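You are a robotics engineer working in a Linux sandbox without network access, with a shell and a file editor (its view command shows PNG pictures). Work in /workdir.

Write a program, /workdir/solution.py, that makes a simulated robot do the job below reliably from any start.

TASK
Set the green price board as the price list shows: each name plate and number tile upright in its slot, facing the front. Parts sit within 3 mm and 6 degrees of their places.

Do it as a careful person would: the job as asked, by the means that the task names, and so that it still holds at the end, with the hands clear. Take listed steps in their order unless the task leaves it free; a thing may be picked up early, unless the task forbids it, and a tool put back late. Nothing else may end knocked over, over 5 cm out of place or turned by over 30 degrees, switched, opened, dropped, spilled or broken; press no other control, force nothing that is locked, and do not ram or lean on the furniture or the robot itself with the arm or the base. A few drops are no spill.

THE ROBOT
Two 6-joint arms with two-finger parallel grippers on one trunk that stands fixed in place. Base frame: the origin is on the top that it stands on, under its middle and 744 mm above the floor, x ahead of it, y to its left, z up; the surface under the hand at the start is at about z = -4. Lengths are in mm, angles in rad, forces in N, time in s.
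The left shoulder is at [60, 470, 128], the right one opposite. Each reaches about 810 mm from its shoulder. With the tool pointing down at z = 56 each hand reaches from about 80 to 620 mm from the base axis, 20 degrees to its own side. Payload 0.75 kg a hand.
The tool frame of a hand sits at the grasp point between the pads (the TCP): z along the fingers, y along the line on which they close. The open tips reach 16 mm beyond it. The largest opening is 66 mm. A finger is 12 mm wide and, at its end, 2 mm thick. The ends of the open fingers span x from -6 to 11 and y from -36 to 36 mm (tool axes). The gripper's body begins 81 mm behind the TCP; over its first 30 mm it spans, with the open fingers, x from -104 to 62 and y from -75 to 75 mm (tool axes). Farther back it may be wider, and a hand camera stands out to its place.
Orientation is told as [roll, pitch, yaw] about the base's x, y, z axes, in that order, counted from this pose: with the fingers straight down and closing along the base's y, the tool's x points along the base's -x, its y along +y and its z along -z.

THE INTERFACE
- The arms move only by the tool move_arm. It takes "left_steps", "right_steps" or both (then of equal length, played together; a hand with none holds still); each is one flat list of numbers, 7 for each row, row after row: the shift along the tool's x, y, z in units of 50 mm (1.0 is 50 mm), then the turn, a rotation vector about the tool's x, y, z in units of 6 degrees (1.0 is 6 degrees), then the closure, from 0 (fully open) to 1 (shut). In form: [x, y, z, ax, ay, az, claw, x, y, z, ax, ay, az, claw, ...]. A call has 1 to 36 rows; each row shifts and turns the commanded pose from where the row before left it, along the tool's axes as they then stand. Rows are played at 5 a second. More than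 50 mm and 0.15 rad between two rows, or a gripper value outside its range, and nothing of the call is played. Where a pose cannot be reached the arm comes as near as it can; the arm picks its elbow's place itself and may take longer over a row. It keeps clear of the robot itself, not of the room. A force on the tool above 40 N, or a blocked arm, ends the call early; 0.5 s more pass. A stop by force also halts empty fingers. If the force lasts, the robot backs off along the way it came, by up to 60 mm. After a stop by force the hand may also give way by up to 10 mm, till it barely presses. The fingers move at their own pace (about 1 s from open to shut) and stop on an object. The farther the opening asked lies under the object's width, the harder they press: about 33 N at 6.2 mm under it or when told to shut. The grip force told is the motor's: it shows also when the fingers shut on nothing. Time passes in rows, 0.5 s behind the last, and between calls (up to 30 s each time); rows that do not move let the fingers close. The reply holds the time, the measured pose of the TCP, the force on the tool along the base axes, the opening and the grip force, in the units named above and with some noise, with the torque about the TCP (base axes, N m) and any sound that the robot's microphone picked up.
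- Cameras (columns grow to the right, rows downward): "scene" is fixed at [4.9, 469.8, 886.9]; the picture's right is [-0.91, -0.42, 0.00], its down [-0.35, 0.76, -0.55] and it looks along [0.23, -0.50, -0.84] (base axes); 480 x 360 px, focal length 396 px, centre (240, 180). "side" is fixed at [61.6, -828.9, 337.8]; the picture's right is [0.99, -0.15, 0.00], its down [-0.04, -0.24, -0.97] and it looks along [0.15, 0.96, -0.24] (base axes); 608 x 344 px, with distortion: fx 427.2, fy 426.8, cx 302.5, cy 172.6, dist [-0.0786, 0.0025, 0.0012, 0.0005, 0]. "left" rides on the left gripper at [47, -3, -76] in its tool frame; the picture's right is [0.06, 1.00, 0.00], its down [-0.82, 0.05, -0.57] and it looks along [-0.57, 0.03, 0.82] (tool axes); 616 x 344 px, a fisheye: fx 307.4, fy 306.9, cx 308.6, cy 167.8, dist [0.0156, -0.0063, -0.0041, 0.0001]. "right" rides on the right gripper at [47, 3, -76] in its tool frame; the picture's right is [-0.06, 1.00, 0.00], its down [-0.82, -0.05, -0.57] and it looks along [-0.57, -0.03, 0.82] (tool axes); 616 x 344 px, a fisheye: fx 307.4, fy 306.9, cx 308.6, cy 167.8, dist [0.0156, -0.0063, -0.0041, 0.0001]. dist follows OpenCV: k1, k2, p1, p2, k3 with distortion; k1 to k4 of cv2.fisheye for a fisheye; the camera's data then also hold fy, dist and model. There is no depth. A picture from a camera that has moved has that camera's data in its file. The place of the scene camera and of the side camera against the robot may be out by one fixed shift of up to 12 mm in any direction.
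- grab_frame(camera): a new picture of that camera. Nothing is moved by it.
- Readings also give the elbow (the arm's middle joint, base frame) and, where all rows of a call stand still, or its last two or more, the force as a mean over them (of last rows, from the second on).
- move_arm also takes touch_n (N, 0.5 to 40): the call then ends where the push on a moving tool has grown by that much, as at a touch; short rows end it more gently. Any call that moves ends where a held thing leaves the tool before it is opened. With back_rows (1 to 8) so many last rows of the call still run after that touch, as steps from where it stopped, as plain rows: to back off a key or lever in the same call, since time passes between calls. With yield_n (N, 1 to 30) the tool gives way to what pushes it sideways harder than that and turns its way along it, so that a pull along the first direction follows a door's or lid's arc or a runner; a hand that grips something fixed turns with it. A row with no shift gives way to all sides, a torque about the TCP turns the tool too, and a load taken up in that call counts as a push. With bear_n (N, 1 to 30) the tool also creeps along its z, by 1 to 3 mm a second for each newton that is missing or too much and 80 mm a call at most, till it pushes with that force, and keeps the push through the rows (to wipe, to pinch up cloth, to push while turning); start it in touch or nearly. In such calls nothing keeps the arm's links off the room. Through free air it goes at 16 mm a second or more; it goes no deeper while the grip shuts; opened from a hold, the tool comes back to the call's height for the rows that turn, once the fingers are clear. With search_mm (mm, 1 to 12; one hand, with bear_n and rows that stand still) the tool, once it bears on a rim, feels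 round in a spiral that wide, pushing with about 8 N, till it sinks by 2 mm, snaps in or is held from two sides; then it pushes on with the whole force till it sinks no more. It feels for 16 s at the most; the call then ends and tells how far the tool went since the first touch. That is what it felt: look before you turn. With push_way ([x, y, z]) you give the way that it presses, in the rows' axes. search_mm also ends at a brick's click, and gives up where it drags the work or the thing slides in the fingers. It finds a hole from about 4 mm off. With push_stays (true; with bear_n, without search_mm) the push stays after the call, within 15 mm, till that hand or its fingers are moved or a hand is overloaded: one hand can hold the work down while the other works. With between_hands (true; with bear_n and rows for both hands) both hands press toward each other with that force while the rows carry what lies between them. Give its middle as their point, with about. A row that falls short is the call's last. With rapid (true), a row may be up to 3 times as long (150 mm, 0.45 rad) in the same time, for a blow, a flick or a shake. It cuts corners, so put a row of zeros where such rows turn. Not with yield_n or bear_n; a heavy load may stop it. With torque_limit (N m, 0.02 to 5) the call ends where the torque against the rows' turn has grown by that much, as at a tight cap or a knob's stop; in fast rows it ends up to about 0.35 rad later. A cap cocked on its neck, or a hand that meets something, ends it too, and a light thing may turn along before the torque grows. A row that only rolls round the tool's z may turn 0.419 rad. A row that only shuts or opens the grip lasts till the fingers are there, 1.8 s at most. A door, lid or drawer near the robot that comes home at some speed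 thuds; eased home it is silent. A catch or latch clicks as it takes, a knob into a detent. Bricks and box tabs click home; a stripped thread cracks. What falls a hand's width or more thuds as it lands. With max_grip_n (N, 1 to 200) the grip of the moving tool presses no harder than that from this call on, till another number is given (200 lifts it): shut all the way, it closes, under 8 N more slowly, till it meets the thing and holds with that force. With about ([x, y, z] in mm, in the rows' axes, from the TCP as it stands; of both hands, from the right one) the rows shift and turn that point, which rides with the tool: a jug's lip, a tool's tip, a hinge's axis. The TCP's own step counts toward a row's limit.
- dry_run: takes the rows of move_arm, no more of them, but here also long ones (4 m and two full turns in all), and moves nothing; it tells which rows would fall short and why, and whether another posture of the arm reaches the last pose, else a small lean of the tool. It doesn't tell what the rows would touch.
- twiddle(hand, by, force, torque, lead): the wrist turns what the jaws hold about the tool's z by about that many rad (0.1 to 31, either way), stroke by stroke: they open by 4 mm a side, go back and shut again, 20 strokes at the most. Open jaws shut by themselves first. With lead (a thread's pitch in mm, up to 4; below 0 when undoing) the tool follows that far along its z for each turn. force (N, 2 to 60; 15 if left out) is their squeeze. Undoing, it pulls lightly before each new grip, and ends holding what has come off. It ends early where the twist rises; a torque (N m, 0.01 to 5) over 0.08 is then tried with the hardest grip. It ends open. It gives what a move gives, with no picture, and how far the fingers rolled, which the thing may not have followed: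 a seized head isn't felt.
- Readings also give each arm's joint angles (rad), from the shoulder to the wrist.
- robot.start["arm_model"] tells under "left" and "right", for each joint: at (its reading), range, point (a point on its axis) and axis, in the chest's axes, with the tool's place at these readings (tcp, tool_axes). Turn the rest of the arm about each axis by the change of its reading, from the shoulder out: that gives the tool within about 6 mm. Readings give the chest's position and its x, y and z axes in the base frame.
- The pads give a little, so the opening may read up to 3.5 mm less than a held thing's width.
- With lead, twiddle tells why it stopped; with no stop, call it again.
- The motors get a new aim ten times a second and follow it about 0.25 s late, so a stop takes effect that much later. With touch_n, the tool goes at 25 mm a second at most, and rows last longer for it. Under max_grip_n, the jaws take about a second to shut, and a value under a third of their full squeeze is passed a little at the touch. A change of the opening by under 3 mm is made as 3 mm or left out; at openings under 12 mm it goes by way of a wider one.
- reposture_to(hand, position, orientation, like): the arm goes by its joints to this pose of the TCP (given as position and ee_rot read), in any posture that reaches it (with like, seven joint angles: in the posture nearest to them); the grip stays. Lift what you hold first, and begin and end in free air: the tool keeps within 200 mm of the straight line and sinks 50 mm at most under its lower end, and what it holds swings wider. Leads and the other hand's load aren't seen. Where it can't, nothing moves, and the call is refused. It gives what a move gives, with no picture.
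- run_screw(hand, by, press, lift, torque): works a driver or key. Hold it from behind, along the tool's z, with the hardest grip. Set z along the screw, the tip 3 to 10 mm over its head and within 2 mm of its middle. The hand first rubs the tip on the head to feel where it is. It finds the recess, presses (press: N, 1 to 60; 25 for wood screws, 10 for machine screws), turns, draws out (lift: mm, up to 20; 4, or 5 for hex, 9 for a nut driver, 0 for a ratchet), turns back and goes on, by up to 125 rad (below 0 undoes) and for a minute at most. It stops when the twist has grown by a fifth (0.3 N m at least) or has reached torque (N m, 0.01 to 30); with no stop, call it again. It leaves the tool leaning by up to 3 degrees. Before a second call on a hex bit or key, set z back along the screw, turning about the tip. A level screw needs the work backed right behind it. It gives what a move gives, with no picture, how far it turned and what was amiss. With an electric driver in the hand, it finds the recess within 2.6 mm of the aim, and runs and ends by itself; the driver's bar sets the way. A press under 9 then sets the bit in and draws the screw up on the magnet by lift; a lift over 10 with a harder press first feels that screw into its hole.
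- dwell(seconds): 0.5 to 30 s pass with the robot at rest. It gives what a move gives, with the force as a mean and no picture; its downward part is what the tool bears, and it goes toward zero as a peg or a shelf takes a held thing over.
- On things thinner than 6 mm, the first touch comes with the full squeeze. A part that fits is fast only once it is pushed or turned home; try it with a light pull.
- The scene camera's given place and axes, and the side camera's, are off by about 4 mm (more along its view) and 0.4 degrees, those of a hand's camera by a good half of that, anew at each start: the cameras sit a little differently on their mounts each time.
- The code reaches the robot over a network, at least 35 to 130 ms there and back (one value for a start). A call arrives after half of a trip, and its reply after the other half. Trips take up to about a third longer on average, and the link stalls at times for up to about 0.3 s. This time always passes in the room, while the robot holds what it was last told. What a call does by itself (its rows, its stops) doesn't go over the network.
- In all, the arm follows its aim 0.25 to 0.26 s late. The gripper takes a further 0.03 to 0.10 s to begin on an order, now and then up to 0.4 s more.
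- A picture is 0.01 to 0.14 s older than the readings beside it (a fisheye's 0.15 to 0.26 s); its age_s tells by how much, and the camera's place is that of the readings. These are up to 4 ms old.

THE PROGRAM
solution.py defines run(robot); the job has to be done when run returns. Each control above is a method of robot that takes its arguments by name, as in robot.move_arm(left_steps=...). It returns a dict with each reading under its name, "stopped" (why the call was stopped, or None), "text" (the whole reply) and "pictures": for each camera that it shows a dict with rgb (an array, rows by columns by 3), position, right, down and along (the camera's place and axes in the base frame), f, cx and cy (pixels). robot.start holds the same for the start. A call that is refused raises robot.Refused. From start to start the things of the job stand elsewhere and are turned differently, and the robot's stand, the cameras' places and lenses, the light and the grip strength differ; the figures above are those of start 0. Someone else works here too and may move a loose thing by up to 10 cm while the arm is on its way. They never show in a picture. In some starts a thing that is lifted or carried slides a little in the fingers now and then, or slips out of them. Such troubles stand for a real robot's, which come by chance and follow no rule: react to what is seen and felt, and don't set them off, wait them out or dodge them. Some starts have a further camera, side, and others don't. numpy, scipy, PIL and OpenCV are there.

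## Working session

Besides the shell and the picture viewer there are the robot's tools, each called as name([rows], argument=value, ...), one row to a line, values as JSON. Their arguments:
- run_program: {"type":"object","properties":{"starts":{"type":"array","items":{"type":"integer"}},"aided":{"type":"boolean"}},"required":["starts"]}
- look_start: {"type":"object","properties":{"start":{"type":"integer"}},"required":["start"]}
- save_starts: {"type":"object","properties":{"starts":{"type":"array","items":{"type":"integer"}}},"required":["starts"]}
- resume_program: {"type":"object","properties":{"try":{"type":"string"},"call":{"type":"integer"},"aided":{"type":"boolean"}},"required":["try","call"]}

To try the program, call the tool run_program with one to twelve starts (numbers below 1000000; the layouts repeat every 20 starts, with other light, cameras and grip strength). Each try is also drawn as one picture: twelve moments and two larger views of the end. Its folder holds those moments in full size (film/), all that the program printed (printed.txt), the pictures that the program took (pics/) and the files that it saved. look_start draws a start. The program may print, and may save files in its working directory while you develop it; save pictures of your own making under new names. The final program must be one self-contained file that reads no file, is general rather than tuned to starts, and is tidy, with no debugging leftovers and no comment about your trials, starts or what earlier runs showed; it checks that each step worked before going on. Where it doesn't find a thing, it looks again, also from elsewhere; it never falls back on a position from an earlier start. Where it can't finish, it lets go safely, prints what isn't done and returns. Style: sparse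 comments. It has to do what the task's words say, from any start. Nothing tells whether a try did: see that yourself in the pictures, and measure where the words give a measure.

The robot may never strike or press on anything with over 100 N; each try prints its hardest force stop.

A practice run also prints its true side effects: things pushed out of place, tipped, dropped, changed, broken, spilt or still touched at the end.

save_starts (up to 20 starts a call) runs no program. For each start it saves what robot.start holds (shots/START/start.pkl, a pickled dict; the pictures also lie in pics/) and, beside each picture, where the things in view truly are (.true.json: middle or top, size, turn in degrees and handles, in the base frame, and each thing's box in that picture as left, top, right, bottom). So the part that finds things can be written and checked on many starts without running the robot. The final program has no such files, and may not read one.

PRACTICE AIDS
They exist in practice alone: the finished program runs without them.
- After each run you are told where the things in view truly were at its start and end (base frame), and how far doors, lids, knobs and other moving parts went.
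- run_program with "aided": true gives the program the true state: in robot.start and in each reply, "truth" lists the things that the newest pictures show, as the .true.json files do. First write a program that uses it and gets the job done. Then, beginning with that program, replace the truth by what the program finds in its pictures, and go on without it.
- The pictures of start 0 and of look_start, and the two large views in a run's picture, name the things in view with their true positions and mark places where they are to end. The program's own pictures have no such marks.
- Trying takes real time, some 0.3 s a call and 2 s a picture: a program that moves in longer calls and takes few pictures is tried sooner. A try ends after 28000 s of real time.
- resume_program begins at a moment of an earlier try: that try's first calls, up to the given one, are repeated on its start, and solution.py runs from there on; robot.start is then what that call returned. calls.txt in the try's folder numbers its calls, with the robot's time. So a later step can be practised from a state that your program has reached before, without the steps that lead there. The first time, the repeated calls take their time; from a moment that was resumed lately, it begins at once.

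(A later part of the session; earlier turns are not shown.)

View /workdir/v/m.png

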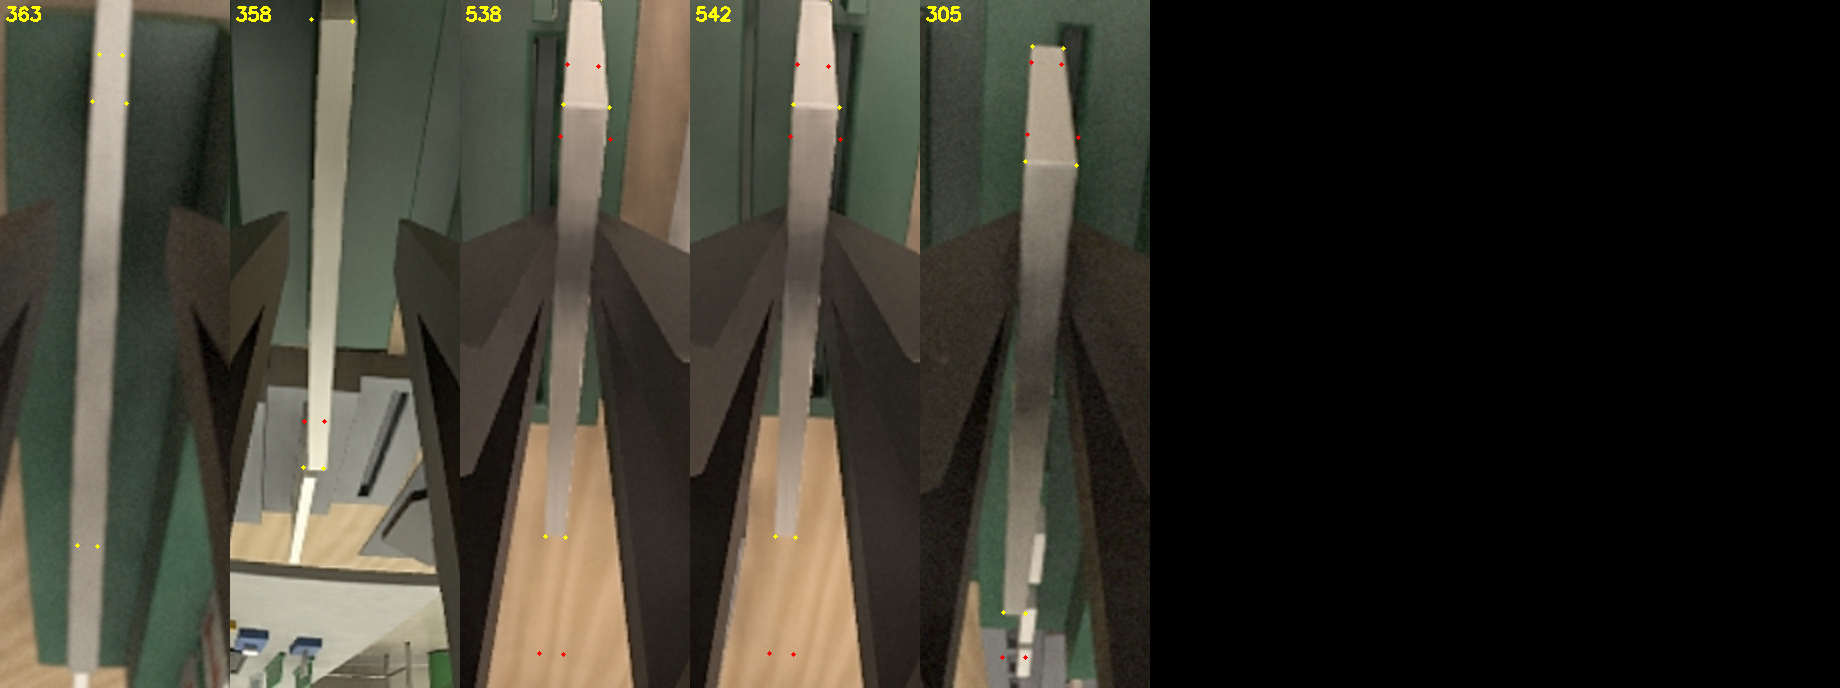

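```bash
cd /workdir && ls && wc -l src/* && cat build.py && cat src/6_task.py
```

```text
ba.py
build.py
cal.pkl
cal.py
core.py
e.py
ed.py
eo.py
es.py
fing.py
fing2.py
fr.pkl
fr.py
fr2.py
geo.py
geo2.py
geo3.py
geo4.py
held.py
kin.py
lay.py
lst.py
mont.py
ms.py
mt.py
o.txt
o1.txt
pics
rp.py
runs
shots
solution.py
src
start0
t.py
t2.py
t3.py
t_disc.py
tq.py
tv.py
v
vis.py
  129 src/1_geometry.py
  406 src/2_vision.py
  241 src/3_world.py
  197 src/4_arm.py
   92 src/5_reading.py
  296 src/6_task.py
   88 src/dev.py
    6 src/x1.py
   21 src/x2.py
   60 src/x3.py
   31 src/x4.py
 1567 total
import glob,sys
core=''.join(open(f).read() for f in sorted(glob.glob('/workdir/src/[0-9]*.py'))).rstrip()+'\n'
open('/workdir/core.py','w').write(core)
if len(sys.argv)>1:
    extra='' if sys.argv[1]=='final' else open('/workdir/src/dev.py').read()+''.join(open(f).read() for f in sys.argv[2:])
    open('/workdir/solution.py','w').write(core+extra)
# ---------------------------------------------------------------- the job

Plan = collections.namedtuple("Plan", "merit arm grip poses")
PAD = np.array([4.0, 0.0, 10.0])
# Hand poses (x, y, z, yaw, lean) from which the table is searched.
LOOKOUTS = [[(200, 340, 320, 0, -10), (210, 90, 300, -10, 5)],
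            [(120, 230, 300, -10, -10), (130, 90, 300, -10, -8), (270, 90, 300, -10, 20)],
            [(250, 450, 320, -45, 0), (300, 300, 320, -20, 5), (300, 150, 320, 10, 15), (300, 40, 300, -30, 20)]]


def grip_pose(part, way, lean):
    """The hand's pose on a part: fingers on its faces, the camera to its left (way 1) or right (-1)."""
    along, depth = (0, 20) if part.width == TILE else (41, 17)
    return (shift(-way * along, 0, TALL - depth) @ turn("z", (1 - way) * np.pi / 2) @ DOWN
            @ turn("y", -lean * DEG) @ shift(*-PAD))


def near_end(hold):
    """Which end of a held part is on the camera's side: 1 for its right, -1 for its left."""
    return np.sign(hold[0, 0])


def entering(part, near, along, across, height, slant):
    """A part's pose over its seat, with its near bottom corner thus displaced and leading the way."""
    corner = near * part.width / 2
    angle = slant * (6 if part.width == TILE else 2.5) * DEG
    return shift(corner + near * along, across, height) @ turn("y", near * angle) @ shift(-corner)


class Job:
    def __init__(self, robot):
        self.world = World()
        self.arms = [Arm(robot, side, self.world) for side in ("left", "right")]
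        self.slots = [slot for thing in self.world.things for slot in thing.slots + thing.rests]
        self.wanted = {}

    def use(self, arm):
        for other in self.arms:
            if other is not arm:
                other.park()

    def reaches(self, arm, poses):
        self.use(arm)
        return arm.reaches(poses)

    def ease(self, arm, poses):
        """How comfortably the arm holds the poses; below zero it cannot."""
        leeway = min(self.world.joints(arm, pose)[1] for pose in poses) - 0.08
        if leeway < -0.1:
            return leeway
        body = np.vstack([apply(pose, BODY) for pose in poses])
        return min(leeway, (np.linalg.norm(body[:, :2] - arm.chain.shoulder[:2], axis=1).min() - 45) / 200,
                   (np.linalg.norm(body[:, :2], axis=1).min() - 45) / 100, (self.world.headroom(body, 6) - 4) / 50)

    def prepare(self):
        for arm in self.arms:
            arm.align()
            arm.rise(max(0.0, 280 - arm.pose()[2, 3]), 32)
            arm.park()
            arm.calibrate()

    def missing(self):
        return [thing.name for thing in (*self.world.things, self.world.sheet) if not thing.found]

    def survey(self):
        """Looks over the table from more and more places, until everything is found."""
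        for lookouts in LOOKOUTS:
            for arm in self.arms if self.missing() else ():
                self.use(arm)
                for lookout in lookouts:
                    self.scan(arm, arm.peer(arm.station(*lookout)))
        if self.missing():
            raise Trouble("not found: " + ", ".join(self.missing()))

    def scan(self, arm, shot):
        """Brings the places up to date; returns the things that the shot confirms."""
        world = self.world
        seen = [thing for thing in world.things if thing.found and world.track(arm, shot, thing)]
        if arm.pose()[2, 3] > 200:
            seen += [thing for thing in world.things if not thing.found and world.discover(arm, shot, thing)]
        if world.board.found and arm.pose()[2, 3] > 170 and world.discover_sheet(arm, shot):
            seen.append(world.sheet)
        return seen

    def read(self, faces):
        """Takes pictures until each of the faces has been seen clearly."""
        world, reader, used = self.world, Reader(self.world, faces), [np.full(3, np.inf)]
        while not reader.done() and len(used) < 7:
            self.survey()
            views = ((arm, pose) for arm, pose in reader.vantages(self.arms)
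                     if np.linalg.norm(pose[:3, 3] - used, axis=1).min() > 30 and self.ease(arm, [pose]) > 0.1
                     and world.headroom(apply(pose, hand_points(WIDE)), 25) > 25)
            arm, pose = next((view for view in itertools.islice(views, 20) if self.reaches(view[0], view[1:])), (0, 0))
            if not arm:
                break
            shot = arm.peer(pose)
            used.append(pose[:3, 3])
            self.scan(arm, shot)
            if reader.thing.found:
                reader.offer(shot, inv(world.camera(arm)) @ world.pose(reader.thing))
        return faces

    def choose(self):
        """Gives each slot of the board the part whose lettering matches the list."""
        world = self.world
        stock = world.plates.slots + world.tiles.slots
        for _ in range(3):
            self.survey()
            listed = self.read(list_faces(world.sheet))
            for holder in (world.plates, world.tiles):
                for slot, face in zip(holder.slots, self.read([slot_face(slot) for slot in holder.slots])):
                    slot.part.face = face
            likeness = np.array([[face.likeness(slot.part.face) for slot in stock] for face in listed])
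            pairs = zip(*linear_sum_assignment(-likeness))
            self.wanted = {world.board.slots[i]: stock[k].part for i, k in pairs if likeness[i, k] > 0.78}
            if len(self.wanted) == len(listed):
                break
            world.sheet.found = False

    def docking(self, slot, part, hold):
        """The hand's outermost poses while it puts the part into the slot."""
        seat, near = self.world.seat(slot), near_end(hold)
        return [seat @ pose @ inv(hold) for pose in (shift(z=70), entering(part, near, 0, 0, 8, 1), np.eye(4))]

    def plans(self, part, source, target):
        """The arms and grips that suit both slots, the best first."""
        stand, plans = self.world.seat(source) @ (np.eye(4) if source.askew is None else source.askew), []
        for arm, way, lean in itertools.product(self.arms, (1, -1), range(-36, 37, 6)):
            grip = grip_pose(part, way, lean)
            poses = [shift(z=z) @ stand @ grip for z in (80, 0)] + self.docking(target, part, inv(grip))
            ease = self.ease(arm, poses)
            if ease > 0:
                roll = max(abs(self.world.joints(arm, pose)[0][5]) for pose in poses[1:3])
                plans.append(Plan(min(ease, 0.4) - 0.01 * abs(lean) - 0.03 * roll, arm, grip, poses))
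        return sorted(plans, key=lambda plan: -plan.merit)

    def plan(self, source, target):
        """The next slot and the way to it: the target, or one from which the other arm can go on."""
        part = source.part
        ways = [(plan.merit + 0.3, target, plan) for plan in self.plans(part, source, target)]
        for stop in self.vacancies(part) if not ways or ways[0][0] < 0.15 else ():
            onward = self.plans(part, stop, target)
            if onward and stop is not target:
                ways += [(min(plan.merit, onward[0].merit), stop, plan) for plan in self.plans(part, source, stop)]
        for _, slot, plan in sorted(ways, key=lambda way: -way[0])[:24]:
            if self.reaches(plan.arm, plan.poses):
                return slot, plan
        raise Trouble("out of reach")

    def vacancies(self, part):
        return [slot for slot in self.slots if slot.width == part.width and slot.vacant()]

    def look(self, arm, thing, must=False):
        """A picture from where the hand is, which has to agree with the known places."""
        shot = arm.shoot()
        seen = [other for other in self.world.things if self.world.track(arm, shot, other)]
        if must and thing not in seen:
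            thing.found = False
        if self.missing():
            raise Trouble("no longer there: " + ", ".join(self.missing()))
        return shot

    def check_hold(self, arm, slot):
        """Looks at the held part against changing backgrounds, to tell how it has slid in the fingers."""
        shots, part, near = [], arm.part, near_end(arm.hold)
        for along, across, height in ((12 + part.width / 5, -14, 76), (0, -9, 66), (14, 12, 70), (0, 8, 66)):
            arm.travel(self.world.seat(slot) @ entering(part, near, along, across, height, 0) @ inv(arm.hold))
            shots.append(self.look(arm, slot.thing, must=not shots))
            if len(shots) > 1:
                view = inv(self.world.mount(arm)) @ arm.hold
                move, _, sure = edge_on(shots[-2:], view, part.width, apply(inv(arm.hold), PAD))
                if sure:
                    break
        arm.hold = arm.hold @ move

    def take(self, arm, slot, grip):
        def above(height):
            return shift(z=height) @ self.world.seat(slot) @ askew @ grip

        askew = np.eye(4) if slot.askew is None else slot.askew
        arm.gap = WIDE
        arm.travel(above(80))
        self.look(arm, slot.thing, must=True)
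        arm.gap = NARROW
        arm.glide([above(34)], 15)
        self.look(arm, slot.thing)
        arm.glide([above(28), above(0)], 12)
        arm.settle(above(0), PAD)
        arm.set_gap(0.0)
        if abs(arm.opening - THICK + 0.5) > 2.5:
            arm.set_gap(NARROW)
            slot.thing.found = False
            raise Trouble("the fingers missed it")
        off = untwist(inv(arm.pose()) @ above(0))
        arm.part, arm.hold = slot.part, twist(off * [1, 0, 1, 0, 1, 0]) @ inv(grip)
        slot.part = slot.askew = None
        arm.rise(25, 8)

    def put(self, arm, slot):
        for across in (0, 1.5, -1.5):
            self.check_hold(arm, slot)
            if self.ease(arm, self.docking(slot, arm.part, arm.hold)) < -0.06:
                raise Trouble("out of reach")
            if self.insert(arm, slot, across):
                arm.part, slot.part = None, arm.part
                arm.set_gap(18.0)
                arm.rise(45)
                return self.check_seat(arm, slot)
            arm.rise(55)
        raise Trouble("it does not enter its slot")

    def insert(self, arm, slot, across):
        """Dips the near corner into the slot, draws it against the slot's end and lowers the rest."""
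        def at(*entry):
            return self.world.seat(slot) @ entering(arm.part, near, *entry) @ inv(arm.hold)

        def press(*entries, stride=4):
            arm.glide([at(*entry) for entry in entries], stride, free=False)
            return apply(inv(self.world.seat(slot)) @ arm.pose(), corner)

        near, rim, draw = near_end(arm.hold), slot.depth, 2.0 * (slot in slot.thing.slots)
        corner = apply(arm.hold, (near * arm.part.width / 2, 0, 0))
        if press((0, 0, 60, 0.2), (0, 0, rim + 18, 0.6), stride=12)[2] > rim + 24:
            return False
        self.look(arm, slot.thing)
        arm.glide([at(-3.5, across, rim + 6, 1)], 8)
        arm.settle(at(-3.5, across, rim + 5, 1), corner)
        # A part that catches on the bevel slides off it when rubbed along it.
        for push in (0, 2, 4):
            press((-3.5, across, rim - 3 - push, 1))
            press((draw, across, rim - 5 - push, 1))
            spot = press((draw, across / 2, rim - 8 - push, 0.6))
            if spot[2] < rim - 5:
                return any(press((along, 0, height, 0.15))[2] < 5 for along, height in ((draw / 2, 1), (0, -2)))
            across -= 0.8 * spot[1]
        return False

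    def check_seat(self, arm, slot):
        shot = self.look(arm, slot.thing)
        view = inv(self.world.camera(arm)) @ self.world.seat(slot)
        move, moved, _ = edge_on([shot], view, slot.width, np.array([0, 0, slot.depth]), slot.depth - 3)
        if moved:
            slot.askew = move
            raise Trouble("it is not seated")

    def advance(self, slot):
        """Brings the slot's part one step nearer to it."""
        part = self.wanted[slot]
        self.survey()
        arm = next((arm for arm in self.arms if arm.part is part), None)
        source = next((other for other in self.slots if other.part is part), None)
        if arm:
            self.use(arm)
            eases = {stop: self.ease(arm, self.docking(stop, part, arm.hold)) for stop in self.vacancies(part)}
            self.put(arm, slot if eases.get(slot, 0) > 0 else max(eases, key=eases.get))
        elif not (source is slot or slot.vacant()):
            raise Trouble("the slot is taken")
        elif source:
            stop, plan = self.plan(source, slot)
            self.take(plan.arm, source, plan.grip)
            self.put(plan.arm, stop)
        else:
            raise Trouble("it is lost")

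    def undone(self):
        return [slot for slot in self.world.board.slots
                if slot not in self.wanted or slot.part is not self.wanted[slot] or slot.askew is not None]

    def turn_of(self, slot):
        """Tiles before plates, the lowest step first, and on a step towards the camera of the hand that fills it."""
        source = next((other for other in self.slots if other.part is self.wanted[slot]), None)
        plans = self.plans(self.wanted[slot], source, slot) if source else []
        return slot.width, slot.seat[2, 3], slot.seat[0, 3] * (near_end(inv(plans[0].grip)) if plans else 1)

    def back_off(self):
        for arm in self.arms:
            with contextlib.suppress(Trouble):
                room = self.world.headroom(apply(arm.pose(), arm.outline()), 10)
                if room < 15:
                    arm.rise(20 - room)

    def work(self):
        self.prepare()
        self.choose()
        for slot in sorted(self.wanted, key=self.turn_of):
            for _ in range(6):
                try:
                    if slot in self.undone():
                        self.advance(slot)
                except Trouble as trouble:
                    self.trouble(slot, trouble)
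                    self.back_off()

    def trouble(self, slot, trouble):
        if "lost" not in str(trouble):
            print(self.slots.index(slot), trouble)
```

```bash
cd /workdir && cat src/1_geometry.py src/3_world.py
```

```text
"""Sets the price board from the price list, guided by the two hand cameras.

Poses are 4x4 matrices in mm. The frame of a thing or part has its origin under
its middle, x to the right as seen from the front, y to the back and z up.
"""
import collections
import contextlib
import itertools

import cv2
import numpy as np
from scipy import ndimage
from scipy.optimize import linear_sum_assignment
from scipy.spatial.transform import Rotation

DEG = np.pi / 180
TILE, PLATE, THICK, TALL = 34.0, 130.0, 6.0, 52.0


class Trouble(Exception):
    """A step did not work."""


# ---------------------------------------------------------------- geometry

def frame(rotation=None, place=(0, 0, 0)):
    pose = np.eye(4)
    if rotation is not None:
        pose[:3, :3] = rotation
    pose[:3, 3] = place
    return pose


def shift(x=0.0, y=0.0, z=0.0):
    return frame(None, (x, y, z))


def turn(axis, angle):
    i, j = {"x": (1, 2), "y": (2, 0), "z": (0, 1)}[axis]
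    pose = np.eye(4)
    pose[i, i] = pose[j, j] = np.cos(angle)
    pose[j, i] = np.sin(angle)
    pose[i, j] = -pose[j, i]
    return pose


def inv(pose):
    return frame(pose[:3, :3].T, -pose[:3, :3].T @ pose[:3, 3])


def apply(pose, points):
    return np.asarray(points) @ pose[:3, :3].T + pose[:3, 3]


def twist(v):
    return frame(cv2.Rodrigues(np.array(v[3:], float))[0], v[:3])


def untwist(pose):
    return np.r_[pose[:3, 3], Rotation.from_matrix(pose[:3, :3]).as_rotvec()]


def adjoint(pose):
    r = pose[:3, :3]
    return np.block([[r, np.cross(np.eye(3), pose[:3, 3]) @ r], [np.zeros((3, 3)), r]])


def spread(pose, mm, degrees):
    """Covariance of a twist that has these deviations along the axes of pose."""
    root = adjoint(pose) * np.r_[np.ones(3) * mm, np.ones(3) * degrees * DEG]
    return root @ root.T


def unit(v):
    return v / (np.linalg.norm(v, axis=-1, keepdims=True) + 1e-12)


def corners(x, y, z):
    return np.array(list(itertools.product(x, y, z)), float)


class Chain:
    """Kinematics of one arm: waist, shoulder, elbow and a three-joint wrist."""

    def __init__(self, model, chest):
        points = np.array(model["point"], float)
        upper = points[3] - points[1]
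        self.sign = np.sign(model["axis"][0][2])
        self.shoulder = points[1] + chest
        self.upper = np.linalg.norm(upper)
        self.fore = np.linalg.norm(points[5] - points[3])
        self.hand = np.linalg.norm(np.array(model["tcp"]) - points[5])
        waist = self.sign * model["at"][0]
        self.crank = np.arctan2(upper[:2] @ [np.cos(waist), np.sin(waist)], upper[2]) - model["at"][1]
        self.limits = np.delete(np.array(model["range"], float), 2, axis=0)
        # Keep away from the stretched elbow and the straight wrist.
        self.limits[2, 0], self.limits[4, 0] = self.crank + 0.12, 0.12

    def forward(self, q):
        waist = turn("z", self.sign * q[0])
        fore = waist @ turn("y", q[1] + q[2])
        pose = fore @ turn("z", self.sign * q[3]) @ turn("y", q[4]) @ turn("z", self.sign * q[5])
        pose[:3, 3] = (self.shoulder + self.upper * (waist @ turn("y", q[1] + self.crank))[:3, 2]
                       + self.fore * fore[:3, 2] + self.hand * pose[:3, 2])
        return pose

    def inverse(self, pose):
        d = pose[:3, 3] - self.hand * pose[:3, 2] - self.shoulder
        far, a, b = np.linalg.norm(d), self.upper, self.fore
        waist, line = np.arctan2(d[1], d[0]), np.arctan2(np.hypot(d[0], d[1]), d[2])
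        upper = line - np.arccos(np.clip((a * a + far * far - b * b) / (2 * a * far), -1, 1))
        fore = line + np.arccos(np.clip((b * b + far * far - a * a) / (2 * b * far), -1, 1))
        w = (turn("z", waist) @ turn("y", fore)).T @ pose
        return np.array([self.sign * waist, upper - self.crank, fore - upper + self.crank,
                         self.sign * np.arctan2(w[1, 2], w[0, 2]), np.arccos(np.clip(w[2, 2], -1, 1)),
                         self.sign * np.arctan2(w[2, 1], -w[2, 0])])

    def leeway(self, q):
        return min((q - self.limits[:, 0]).min(), (self.limits[:, 1] - q).min())

    def load(self, q):
        """Rough gravity torque on each joint, N m."""
        s, c = np.sin(q[1] + q[2]), np.cos(q[1] + q[2])
        elbow = 3.4 * s + 0.55 * (s * np.cos(q[4]) + c * np.cos(q[3]) * np.sin(q[4]))
        return np.array([0, elbow + 6.6 * np.sin(q[1] + self.crank), elbow,
                         -0.55 * s * np.sin(q[3]) * np.sin(q[4]),
                         0.55 * (c * np.sin(q[4]) + s * np.cos(q[3]) * np.cos(q[4])), 0])


# ---------------------------------------------------------------- what is where

class Part:
    """A name plate or a number tile."""

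    def __init__(self, width):
        self.width = width
        self.face = None
        self.box = np.array([-width / 2, width / 2, -THICK / 2, THICK / 2, 0, TALL, WHITE])
        self.solid = Solid([self.box], 1.0)


class Slot:
    def __init__(self, thing, x, y, rim, depth, width, part=None):
        self.thing, self.depth, self.width, self.part = thing, depth, width, part
        self.seat = shift(x, y, rim - depth)
        self.askew = None

    def vacant(self):
        return not any(other.part and (abs(other.seat - self.seat)[:2, 3] < [(other.width + self.width) / 2, 1]).all()
                       for other in self.thing.slots + self.thing.rests)

    def box(self):
        x, y, z = self.seat[:3, 3]
        half = self.width / 2 + 1
        box = self.part.box if self.part else (-half, half, -4.1, 4.1, self.depth, self.depth + 0.01, HOLE)
        return box + np.array([x, x, y, y, z, z, 0])


class Thing:
    """Something that stands on the table."""

    def __init__(self, name):
        self.name, self.body, self.slots, self.rests = name, [], [], []
        self.found = False
        self.shape = None, None

    def solid(self):
        slots = self.slots + [rest for rest in self.rests if rest.part]
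        boxes = np.array(self.body + [slot.box() for slot in slots], float)
        if not np.array_equal(boxes, self.shape[0]):
            self.shape = boxes, Solid(boxes)
        return self.shape[1]


def make_board():
    board = Thing("price board")
    for y, rim in ((-50, 26), (0, 58), (50, 90)):
        board.body.append((-162, 162, y - 25, y + 25, 0, rim, GREEN))
        board.body += [(x - half, x + half, y - 2.5, y + 2.5, rim, rim + 30, GREEN) for x, half in ((-4, 9), (58, 5.5))]
        board.slots += [Slot(board, x, y, rim, 14, PLATE if x < 0 else TILE) for x in (-86, 30, 86, 128)]
        # An empty name slot can hold a tile that passes from one arm to the other.
        board.rests += [Slot(board, x, y, rim, 14, TILE) for x in (-122, -50)]
    return board


def make_holder(name, length, rows, columns, width):
    holder = Thing(name)
    for row in range(rows):
        y, rim = 46 * (row - (rows - 1) / 2), 18 + 10 * row
        holder.body.append((-length / 2, length / 2, y - 23, y + 23, 0, rim, GREY))
        holder.slots += [Slot(holder, 46 * (k - (columns - 1) / 2), y, rim, 11, width, Part(width))
                         for k in range(columns)]
    return holder


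class World:
    """A Kalman filter over the things' places and the errors of both arms' readings."""

    # Per arm: joint offsets, sag per N m, pose of the base, pose of the camera, passing error of the hand.
    OFFSET, SAG, BASE, MOUNT, DRIFT = (slice(k, k + 6) for k in range(0, 30, 6))
    PLAY = np.array([0.8, 0.8, 0.8, 0.005, 0.005, 0.004])
    ARM_DOUBT = np.r_[[0.02, 0.02, 0.035, 0.04, 0.04, 0.04], [0, 0.003, 0.008, 0.02, 0.02, 0],
                      [1.5] * 3, [0.004] * 3, [0.3] * 3, [0.002] * 3, PLAY]

    def __init__(self):
        self.board, self.sheet = make_board(), Thing("price list")
        self.paper = Solid([(-210, 210, 0, 1, 6, 307, WHITE)], 50)
        self.tiles = make_holder("tile holder", 194, 3, 4, TILE)
        self.plates = make_holder("plate holder", 156, 4, 1, PLATE)
        self.things = [self.board, self.tiles, self.plates]
        self.cells = {"left": np.arange(30), "right": np.arange(30, 60), "table": np.array([60])}
        self.state = np.r_[np.zeros(60), -4.0]
        self.doubt = np.diag(np.r_[self.ARM_DOUBT, self.ARM_DOUBT, 4.0] ** 2)

    @property
    def level(self):
        return self.state[self.cells["table"][0]]

    def put(self, thing, place):
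        """Takes place (x, y, yaw) as a loose guess for the thing."""
        if thing not in self.cells:
            self.cells[thing] = len(self.state) + np.arange(3)
            self.state, self.doubt = np.pad(self.state, (0, 3)), np.pad(self.doubt, (0, 3))
        cells = self.cells[thing]
        self.state[cells] = place
        self.doubt[cells] = self.doubt[:, cells] = 0
        self.loosen(thing, 60, 20)
        thing.found = True

    def loosen(self, thing, mm, degrees):
        cells = self.cells[thing]
        self.doubt[cells, cells] += np.array([mm, mm, degrees * DEG]) ** 2

    def pose(self, thing, state=None):
        state = self.state if state is None else state
        x, y, yaw = state[self.cells[thing]]
        return shift(x, y, state[self.cells["table"][0]]) @ turn("z", yaw)

    def seat(self, slot):
        return self.pose(slot.thing) @ slot.seat

    def tool(self, arm, q, state=None):
        """Where the hand truly is when its joints read q."""
        errors = (self.state if state is None else state)[self.cells[arm.side]]
        base = shift(*arm.chain.shoulder)
        hand = arm.chain.forward(q + errors[self.OFFSET] + errors[self.SAG] * arm.chain.load(q))
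        return base @ twist(errors[self.BASE]) @ inv(base) @ hand @ twist(errors[self.DRIFT])

    def mount(self, arm, state=None):
        return arm.mount @ twist((self.state if state is None else state)[self.cells[arm.side][self.MOUNT]])

    def camera(self, arm, state=None):
        return self.tool(arm, arm.q, state) @ self.mount(arm, state)

    def joints(self, arm, pose):
        """The readings at which the hand truly is at pose, and their distance from the limits."""
        errors = self.state[self.cells[arm.side]]
        base = shift(*arm.chain.shoulder)
        true = arm.chain.inverse(base @ inv(base @ twist(errors[self.BASE])) @ pose @ inv(twist(errors[self.DRIFT])))
        q = true - errors[self.OFFSET]
        q = q - errors[self.SAG] * arm.chain.load(q - errors[self.SAG] * arm.chain.load(q))
        return q, min(arm.chain.leeway(q), true[2] - arm.chain.limits[2, 0])

    def drift(self, arm, travel):
        """The passing error of a hand changes as its joints move."""
        cells = self.cells[arm.side][self.DRIFT]
        kept = np.exp(-0.04 - travel / 0.4)
        self.state[cells] *= kept
        self.doubt[cells] *= kept
        self.doubt[:, cells] *= kept
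        self.doubt[cells, cells] += (1 - kept ** 2) * self.PLAY ** 2

    def expect(self, arm, thing, state=None):
        """The thing's pose in the arm's camera, and its derivative by the state."""
        state = self.state if state is None else state
        view = inv(self.camera(arm, state)) @ self.pose(thing, state)
        jac = np.zeros((6, len(state)))
        for cell in np.r_[self.cells[arm.side], self.cells[thing], self.cells["table"]]:
            near = state.copy()
            near[cell] += 1e-5
            change = inv(self.camera(arm, near)) @ self.pose(thing, near) @ inv(view)
            jac[:, cell] = change[[0, 1, 2, 2, 0, 1], [3, 3, 3, 1, 2, 0]] * 1e5
        return view, jac

    def absorb(self, arm, thing, fit):
        state = self.state
        for _ in range(3):
            view, jac = self.expect(arm, thing, state)
            gain = self.doubt @ jac.T @ fit.info @ np.linalg.inv(np.eye(6) + jac @ self.doubt @ jac.T @ fit.info)
            state = self.state + gain @ (untwist(fit.view @ inv(view)) + jac @ (state - self.state))
        doubt = self.doubt - gain @ jac @ self.doubt
        self.state, self.doubt = state, (doubt + doubt.T) / 2

    def headroom(self, points, margin):
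        """How far the points could sink before one comes upon a thing, widened by the margin."""
        if self.sheet.found:
            x, y = apply(inv(self.pose(self.sheet)), points).T[:2]
            tops = np.clip(1.73 * (y + 105 + margin), 0, 266) * (abs(x) < 215 + margin) * (y < 100 + margin)
        else:
            tops = 266.0 * (points[:, 0] > 440)
        for thing in self.things:
            if not thing.found:
                tops = np.maximum(tops, 130)
                continue
            low, high = thing.solid().low, thing.solid().high
            spots = apply(inv(self.pose(thing)), points)[:, None, :2]
            over = ((spots > low[:, :2] - margin) & (spots < high[:, :2] + margin)).all(2)
            tops = np.maximum(tops, (over * high[:, 2]).max(1))
        return (points[:, 2] - self.level - tops).min()

    def around(self, pose, but=None):
        """The other solids, with their poses as seen from pose."""
        others = [(t.solid(), inv(pose) @ self.pose(t)) for t in self.things if t.found and t is not but]
        if self.sheet.found:
            others.append((self.paper, inv(pose) @ self.pose(self.sheet) @ SHEET))
        return others

    def track(self, arm, shot, thing):
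        """Fits the thing where it should be. Where it should show well and doesn't, it counts as lost."""
        self.loosen(thing, 0.15, 0.05)
        view, jac = self.expect(arm, thing)
        doubt = 2 * jac @ self.doubt @ jac.T
        others = self.around(self.pose(thing), thing)
        fit = Fit(shot, thing.solid(), view, doubt, others)
        if fit.quality < 0.78:
            wider = Fit(shot, thing.solid(), view, doubt + spread(view, (4, 4, 0), np.array([0, 0, 2])), others)
            if wider.quality > max(fit.quality + 0.12, 0.75):
                fit = wider
                self.loosen(thing, 4, 2)
        if fit.quality < 0.62 or fit.support < 25:
            thing.found = fit.quality > 0.45 or fit.edges.weight.sum() < 120
            return None
        self.absorb(arm, thing, fit)
        return fit

    def free(self, arm, shot, but):
        """The pixels that show neither the fingers nor another known thing."""
        free = (shot.room > 2).astype(np.float32)
        for thing in self.things:
            if thing.found and thing is not but:
                for box in np.dstack([thing.solid().low, thing.solid().high]).reshape(-1, 6):
                    cv2.fillPoly(free, [shot.hull(inv(self.camera(arm)) @ self.pose(thing), box)], 0)
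        return free

    def discover(self, arm, shot, thing):
        """Seeks the thing anywhere in the shot."""
        camera, fits = self.camera(arm), []
        cells = self.cells[arm.side][self.OFFSET]
        unsure = np.sqrt(self.doubt[cells[4], cells[4]]) / DEG
        for x, y, yaw in rough_places(shot, self.free(arm, shot, thing), camera, thing.solid(), self.level):
            stand = shift(x, y, self.level) @ turn("z", yaw)
            doubt = spread(inv(camera) @ stand, (14, 14, 3 + 4 * unsure), np.array([0.5 + unsure, 0.5 + unsure, 7]))
            fit = Fit(shot, thing.solid(), inv(camera) @ stand, doubt, self.around(stand, thing))
            if fit.quality > 0.72 and fit.support > 120:
                fits.append(fit)
        if not fits:
            return None
        fit = max(fits, key=lambda f: f.support * f.quality ** 3)
        stand = camera @ fit.view
        self.put(thing, (stand[0, 3], stand[1, 3], np.arctan2(stand[1, 0], stand[0, 0])))
        self.absorb(arm, thing, fit)
        return fit

    def discover_sheet(self, arm, shot):
        place = find_sheet(shot, self.free(arm, shot, None), self.camera(arm), self.level)
        if place is not None:
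            self.put(self.sheet, place)
        return place is not None
```

```bash
cd /workdir && cat src/4_arm.py
```

```text
# ---------------------------------------------------------------- the arms

WIDE, NARROW = 66.0, 22.0
DOWN = frame(np.diag([-1.0, 1.0, -1.0]))
FRICTION = np.array([0.002, 0.01, 0.006, 0.0025, 0.0035, 0.003])
BODY = np.vstack([corners(np.linspace(-104, 62, 12), np.linspace(-75, 75, 11), [-81]),
                  corners([35, 65], [-20, 0, 20], [-66]), (0, 0, -200)])


def hand_points(opening):
    fingers = np.linspace(FINGER[:-1], FINGER[1:], 4).reshape(-1, 3) + [0, opening / 2, 0]
    return np.vstack([fingers, fingers * [1, -1, 1], BODY])


class Dropped(Trouble):
    """The held part has left the fingers."""


class Arm:
    """One arm with its camera. Its moves make up for the play of the joints."""

    def __init__(self, robot, side, world):
        self.robot, self.side, self.world = robot, side, world
        self.outward = 1 if side == "left" else -1
        self.chain = Chain(robot.start["arm_model"][side], np.array(robot.start["chest position"]))
        self.note(robot.start)
        self.aim, self.gap, self.pictured = self.reading, WIDE, self.q
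        self.mount = inv(self.reading) @ Shot(robot.start["pictures"][side]).told_pose
        self.part = self.hold = self.blank = None
        self.bias = np.array([0, 0.011, 0, 0, 0, 0])

    def note(self, reply):
        turned = Rotation.from_euler("xyz", reply[f"{self.side}_ee_rot"]).as_matrix()
        self.reading = frame(turned, reply[f"{self.side}_position"]) @ DOWN
        self.q = self.chain.inverse(self.reading)
        self.opening, self.reply = reply[f"{self.side}_opening"], reply

    def align(self):
        """Makes the commanded pose, from which all rows count, a known one."""
        told = {key: list(self.reply[f"{self.side}_{key}"]) for key in ("position", "ee_rot", "joint angles")}
        self.aim = self.reading
        with contextlib.suppress(self.robot.Refused):
            self.note(self.robot.reposture_to(hand=self.side, position=told["position"],
                                              orientation=told["ee_rot"], like=told["joint angles"]))

    def pose(self):
        return self.world.tool(self, self.q)

    def rows(self, poses):
        rows, last = [], self.aim
        for pose in poses:
            step = untwist(inv(last) @ pose)
            n = 1 + int(max(np.linalg.norm(step[:3]) / 48, np.linalg.norm(step[3:]) / 0.145))
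            for k in range(n):
                part = untwist(inv(twist(step * k / n)) @ twist(step * (k + 1) / n))
                rows.append([*(part[:3] / 50), *(part[3:] / DEG / 6), 1 - self.gap / WIDE])
            last = pose
        return np.array(rows)

    def play(self, poses):
        rows = self.rows(poses)
        self.aim = poses[-1]
        for k in range(0, len(rows), 36):
            reply = self.robot.move_arm(**{f"{self.side}_steps": rows[k:k + 36].ravel().tolist()})
            self.note(reply)
            fault = reply["stopped"] or next((key for key in reply if "out of reach" in key), None)
            if fault:
                self.aim = self.reading
            if self.part and (self.opening < 2 or "left the" in str(fault)):
                self.part = None
                raise Dropped("it slipped from the fingers")
            if fault:
                raise Trouble(f"{self.side} arm: {fault}")

    def reaches(self, poses):
        stops = [self.q] + [self.world.joints(self, pose)[0] for pose in poses]
        path = [self.aim] + [self.chain.forward(q) for a, b in zip(stops, stops[1:])
                             for q in np.linspace(a, b, 2 + int(abs(b - a).max()))[1:]]
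        steps = np.array([untwist(inv(a) @ b) for a, b in zip(path, path[1:])])
        rows = np.c_[steps[:, :3] / 50, steps[:, 3:] / DEG / 6, np.zeros(len(steps))]
        return not any("fall short" in key for key in self.robot.dry_run(**{f"{self.side}_steps": rows.ravel().tolist()}))

    def set_gap(self, gap):
        self.gap = gap
        self.play([self.aim] * 2)

    def steer(self, targets, free=True):
        """Brings the joints' readings through the targets; in free air it learns by how much they trail."""
        order, at, moved, orders = self.chain.inverse(self.aim), self.q, np.zeros(6, bool), []
        for target in targets:
            way, moves = np.sign(target - at), abs(target - at) > 0.0009
            load = self.chain.load(target) * [0, 0.001, 0, 0, 0, 0]
            order = np.where(moves, target + self.bias - 3 * load + way * (FRICTION + 1.3 * abs(load)), order)
            order = np.clip(order, self.chain.limits[:, 0] + 0.005, self.chain.limits[:, 1] - 0.005)
            orders.append(self.chain.forward(order))
            at, moved = np.where(moves, target, at), moved | moves
        self.play(orders + orders[-1:])
        if free:
            self.bias += 0.5 * moved * np.clip(at - self.q, -0.015, 0.015)

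    def glide(self, poses, stride=32.0, free=True):
        """Moves through true poses, easing in and out."""
        poses, path = [self.pose(), *poses], [self.q]
        for a, b in zip(poses, poses[1:]):
            step = untwist(inv(a) @ b)
            n = 1 + int(np.linalg.norm(step[:3]) / 10)
            path += [self.world.joints(self, a @ twist(step * (k + 1) / n))[0] for k in range(n)]
        path = np.array(path)
        places = np.array([self.chain.forward(q)[:3, 3] for q in path])
        steps = np.maximum(np.linalg.norm(np.diff(places, axis=0), axis=1), 250 * abs(np.diff(path, axis=0)).max(1))
        gone = np.r_[0, np.cumsum(steps + 1e-6)]
        marks = gone[-1] * np.sin(np.linspace(0, np.pi / 2, 3 + int(1.57 * gone[-1] / stride))[1:]) ** 2
        self.steer(np.column_stack([np.interp(marks, gone, joint) for joint in path.T]), free)

    def miss(self, goal, point=(0, 0, 0)):
        return apply(goal, point) - apply(self.pose(), point)

    def settle(self, goal, point=(0, 0, 0), within=0.9):
        for _ in range(4):
            if np.linalg.norm(self.miss(goal, point) * [1, 1, 0.3]) < within:
                break
            if np.linalg.norm(self.miss(goal, point)) > 8:
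                raise Trouble("something is in the way")
            self.steer([self.world.joints(self, goal)[0]])

    def outline(self):
        points = hand_points(max(self.gap, self.opening))
        if self.part:
            half = self.part.width / 2
            points = np.vstack([points, apply(self.hold, corners(np.linspace(-half, half, 8), [0], [-half / 4]))])
        return points

    def route(self, goal):
        """True poses from here to the goal: up, across above everything, and down."""
        start, end, points = self.pose(), self.world.joints(self, goal)[0], self.outline()
        hub = self.chain.shoulder[:2]
        nearest = min(np.linalg.norm(start[:2, 3] - hub), np.linalg.norm(goal[:2, 3] - hub), 250)
        count = 2 + int(max(np.linalg.norm(goal[:3, 3] - start[:3, 3]) / 15, abs(end - self.q).max() / 0.08))
        across, heights = [], []
        for share in np.linspace(0, 1, count):
            pose = self.world.tool(self, self.q + share * (end - self.q))
            pose[:3, 3] = start[:3, 3] + share * (goal[:3, 3] - start[:3, 3])
            pose[:2, 3] = hub + unit(pose[:2, 3] - hub) * max(np.linalg.norm(pose[:2, 3] - hub), nearest)
            across.append(pose)
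            room = self.world.headroom(apply(pose, points), 14)
            if min(share, 1 - share) * np.linalg.norm((goal - start)[:2, 3]) > 40:
                room = min(room, apply(pose, points)[:, 2].min() - self.world.level - 130)
            heights.append(pose[2, 3] + max(0.0, 20 - room))
        heights = ndimage.maximum_filter1d(heights, 3, mode="nearest")
        heights = np.minimum(np.maximum.accumulate(heights), np.maximum.accumulate(heights[::-1])[::-1])
        return [shift(z=height - pose[2, 3]) @ pose for pose, height in zip(across, heights)] + [goal]

    def travel(self, goal):
        self.glide(self.route(goal) if np.linalg.norm(untwist(inv(self.pose()) @ goal) * np.repeat([1, 100], 3)) > 50 else [goal])

    def rise(self, by, stride=12.0):
        self.glide([shift(z=by) @ self.pose()], stride, free=False)

    def peer(self, pose):
        """A picture from the pose, with the fingers out of the way unless they hold something."""
        self.gap = 0.0 if self.part else WIDE
        self.travel(pose)
        return self.shoot()

    def station(self, x, y, z, yaw=0.0, lean=0.0):
        """A pose on the arm's own side, with the fingers down."""
        return shift(x, self.outward * y, z) @ turn("z", self.outward * yaw * DEG) @ turn("y", -lean * DEG) @ DOWN

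    def park(self):
        rest = self.station(300, 520, 290, 10, -15)
        if np.linalg.norm(self.miss(rest)) > 40:
            self.travel(rest)

    def snap(self):
        return Shot(self.robot.grab_frame(camera=self.side)["pictures"][self.side])

    def calibrate(self):
        """Finds how the camera sits on the hand, from its view of the fingers."""
        shots = []
        for gap in (12.0, WIDE):
            self.set_gap(gap)
            shots.append((self.snap(), self.opening))
        self.mount, quality = fit_mount(self.mount, shots)
        self.blank = shots[-1][0]
        self.blank.hide_fingers(self.mount, self.opening)
        return quality

    def shoot(self):
        shot = self.snap()
        shot.hide_fingers(self.mount, self.opening)
        self.world.drift(self, abs(self.q - self.pictured).sum())
        self.pictured = self.q
        if self.part:
            shot.hide([shot.hull(inv(self.world.mount(self)) @ self.hold, self.part.box + [-2, 2, -1, 1, 0, 0, 0])])
        return shot
```

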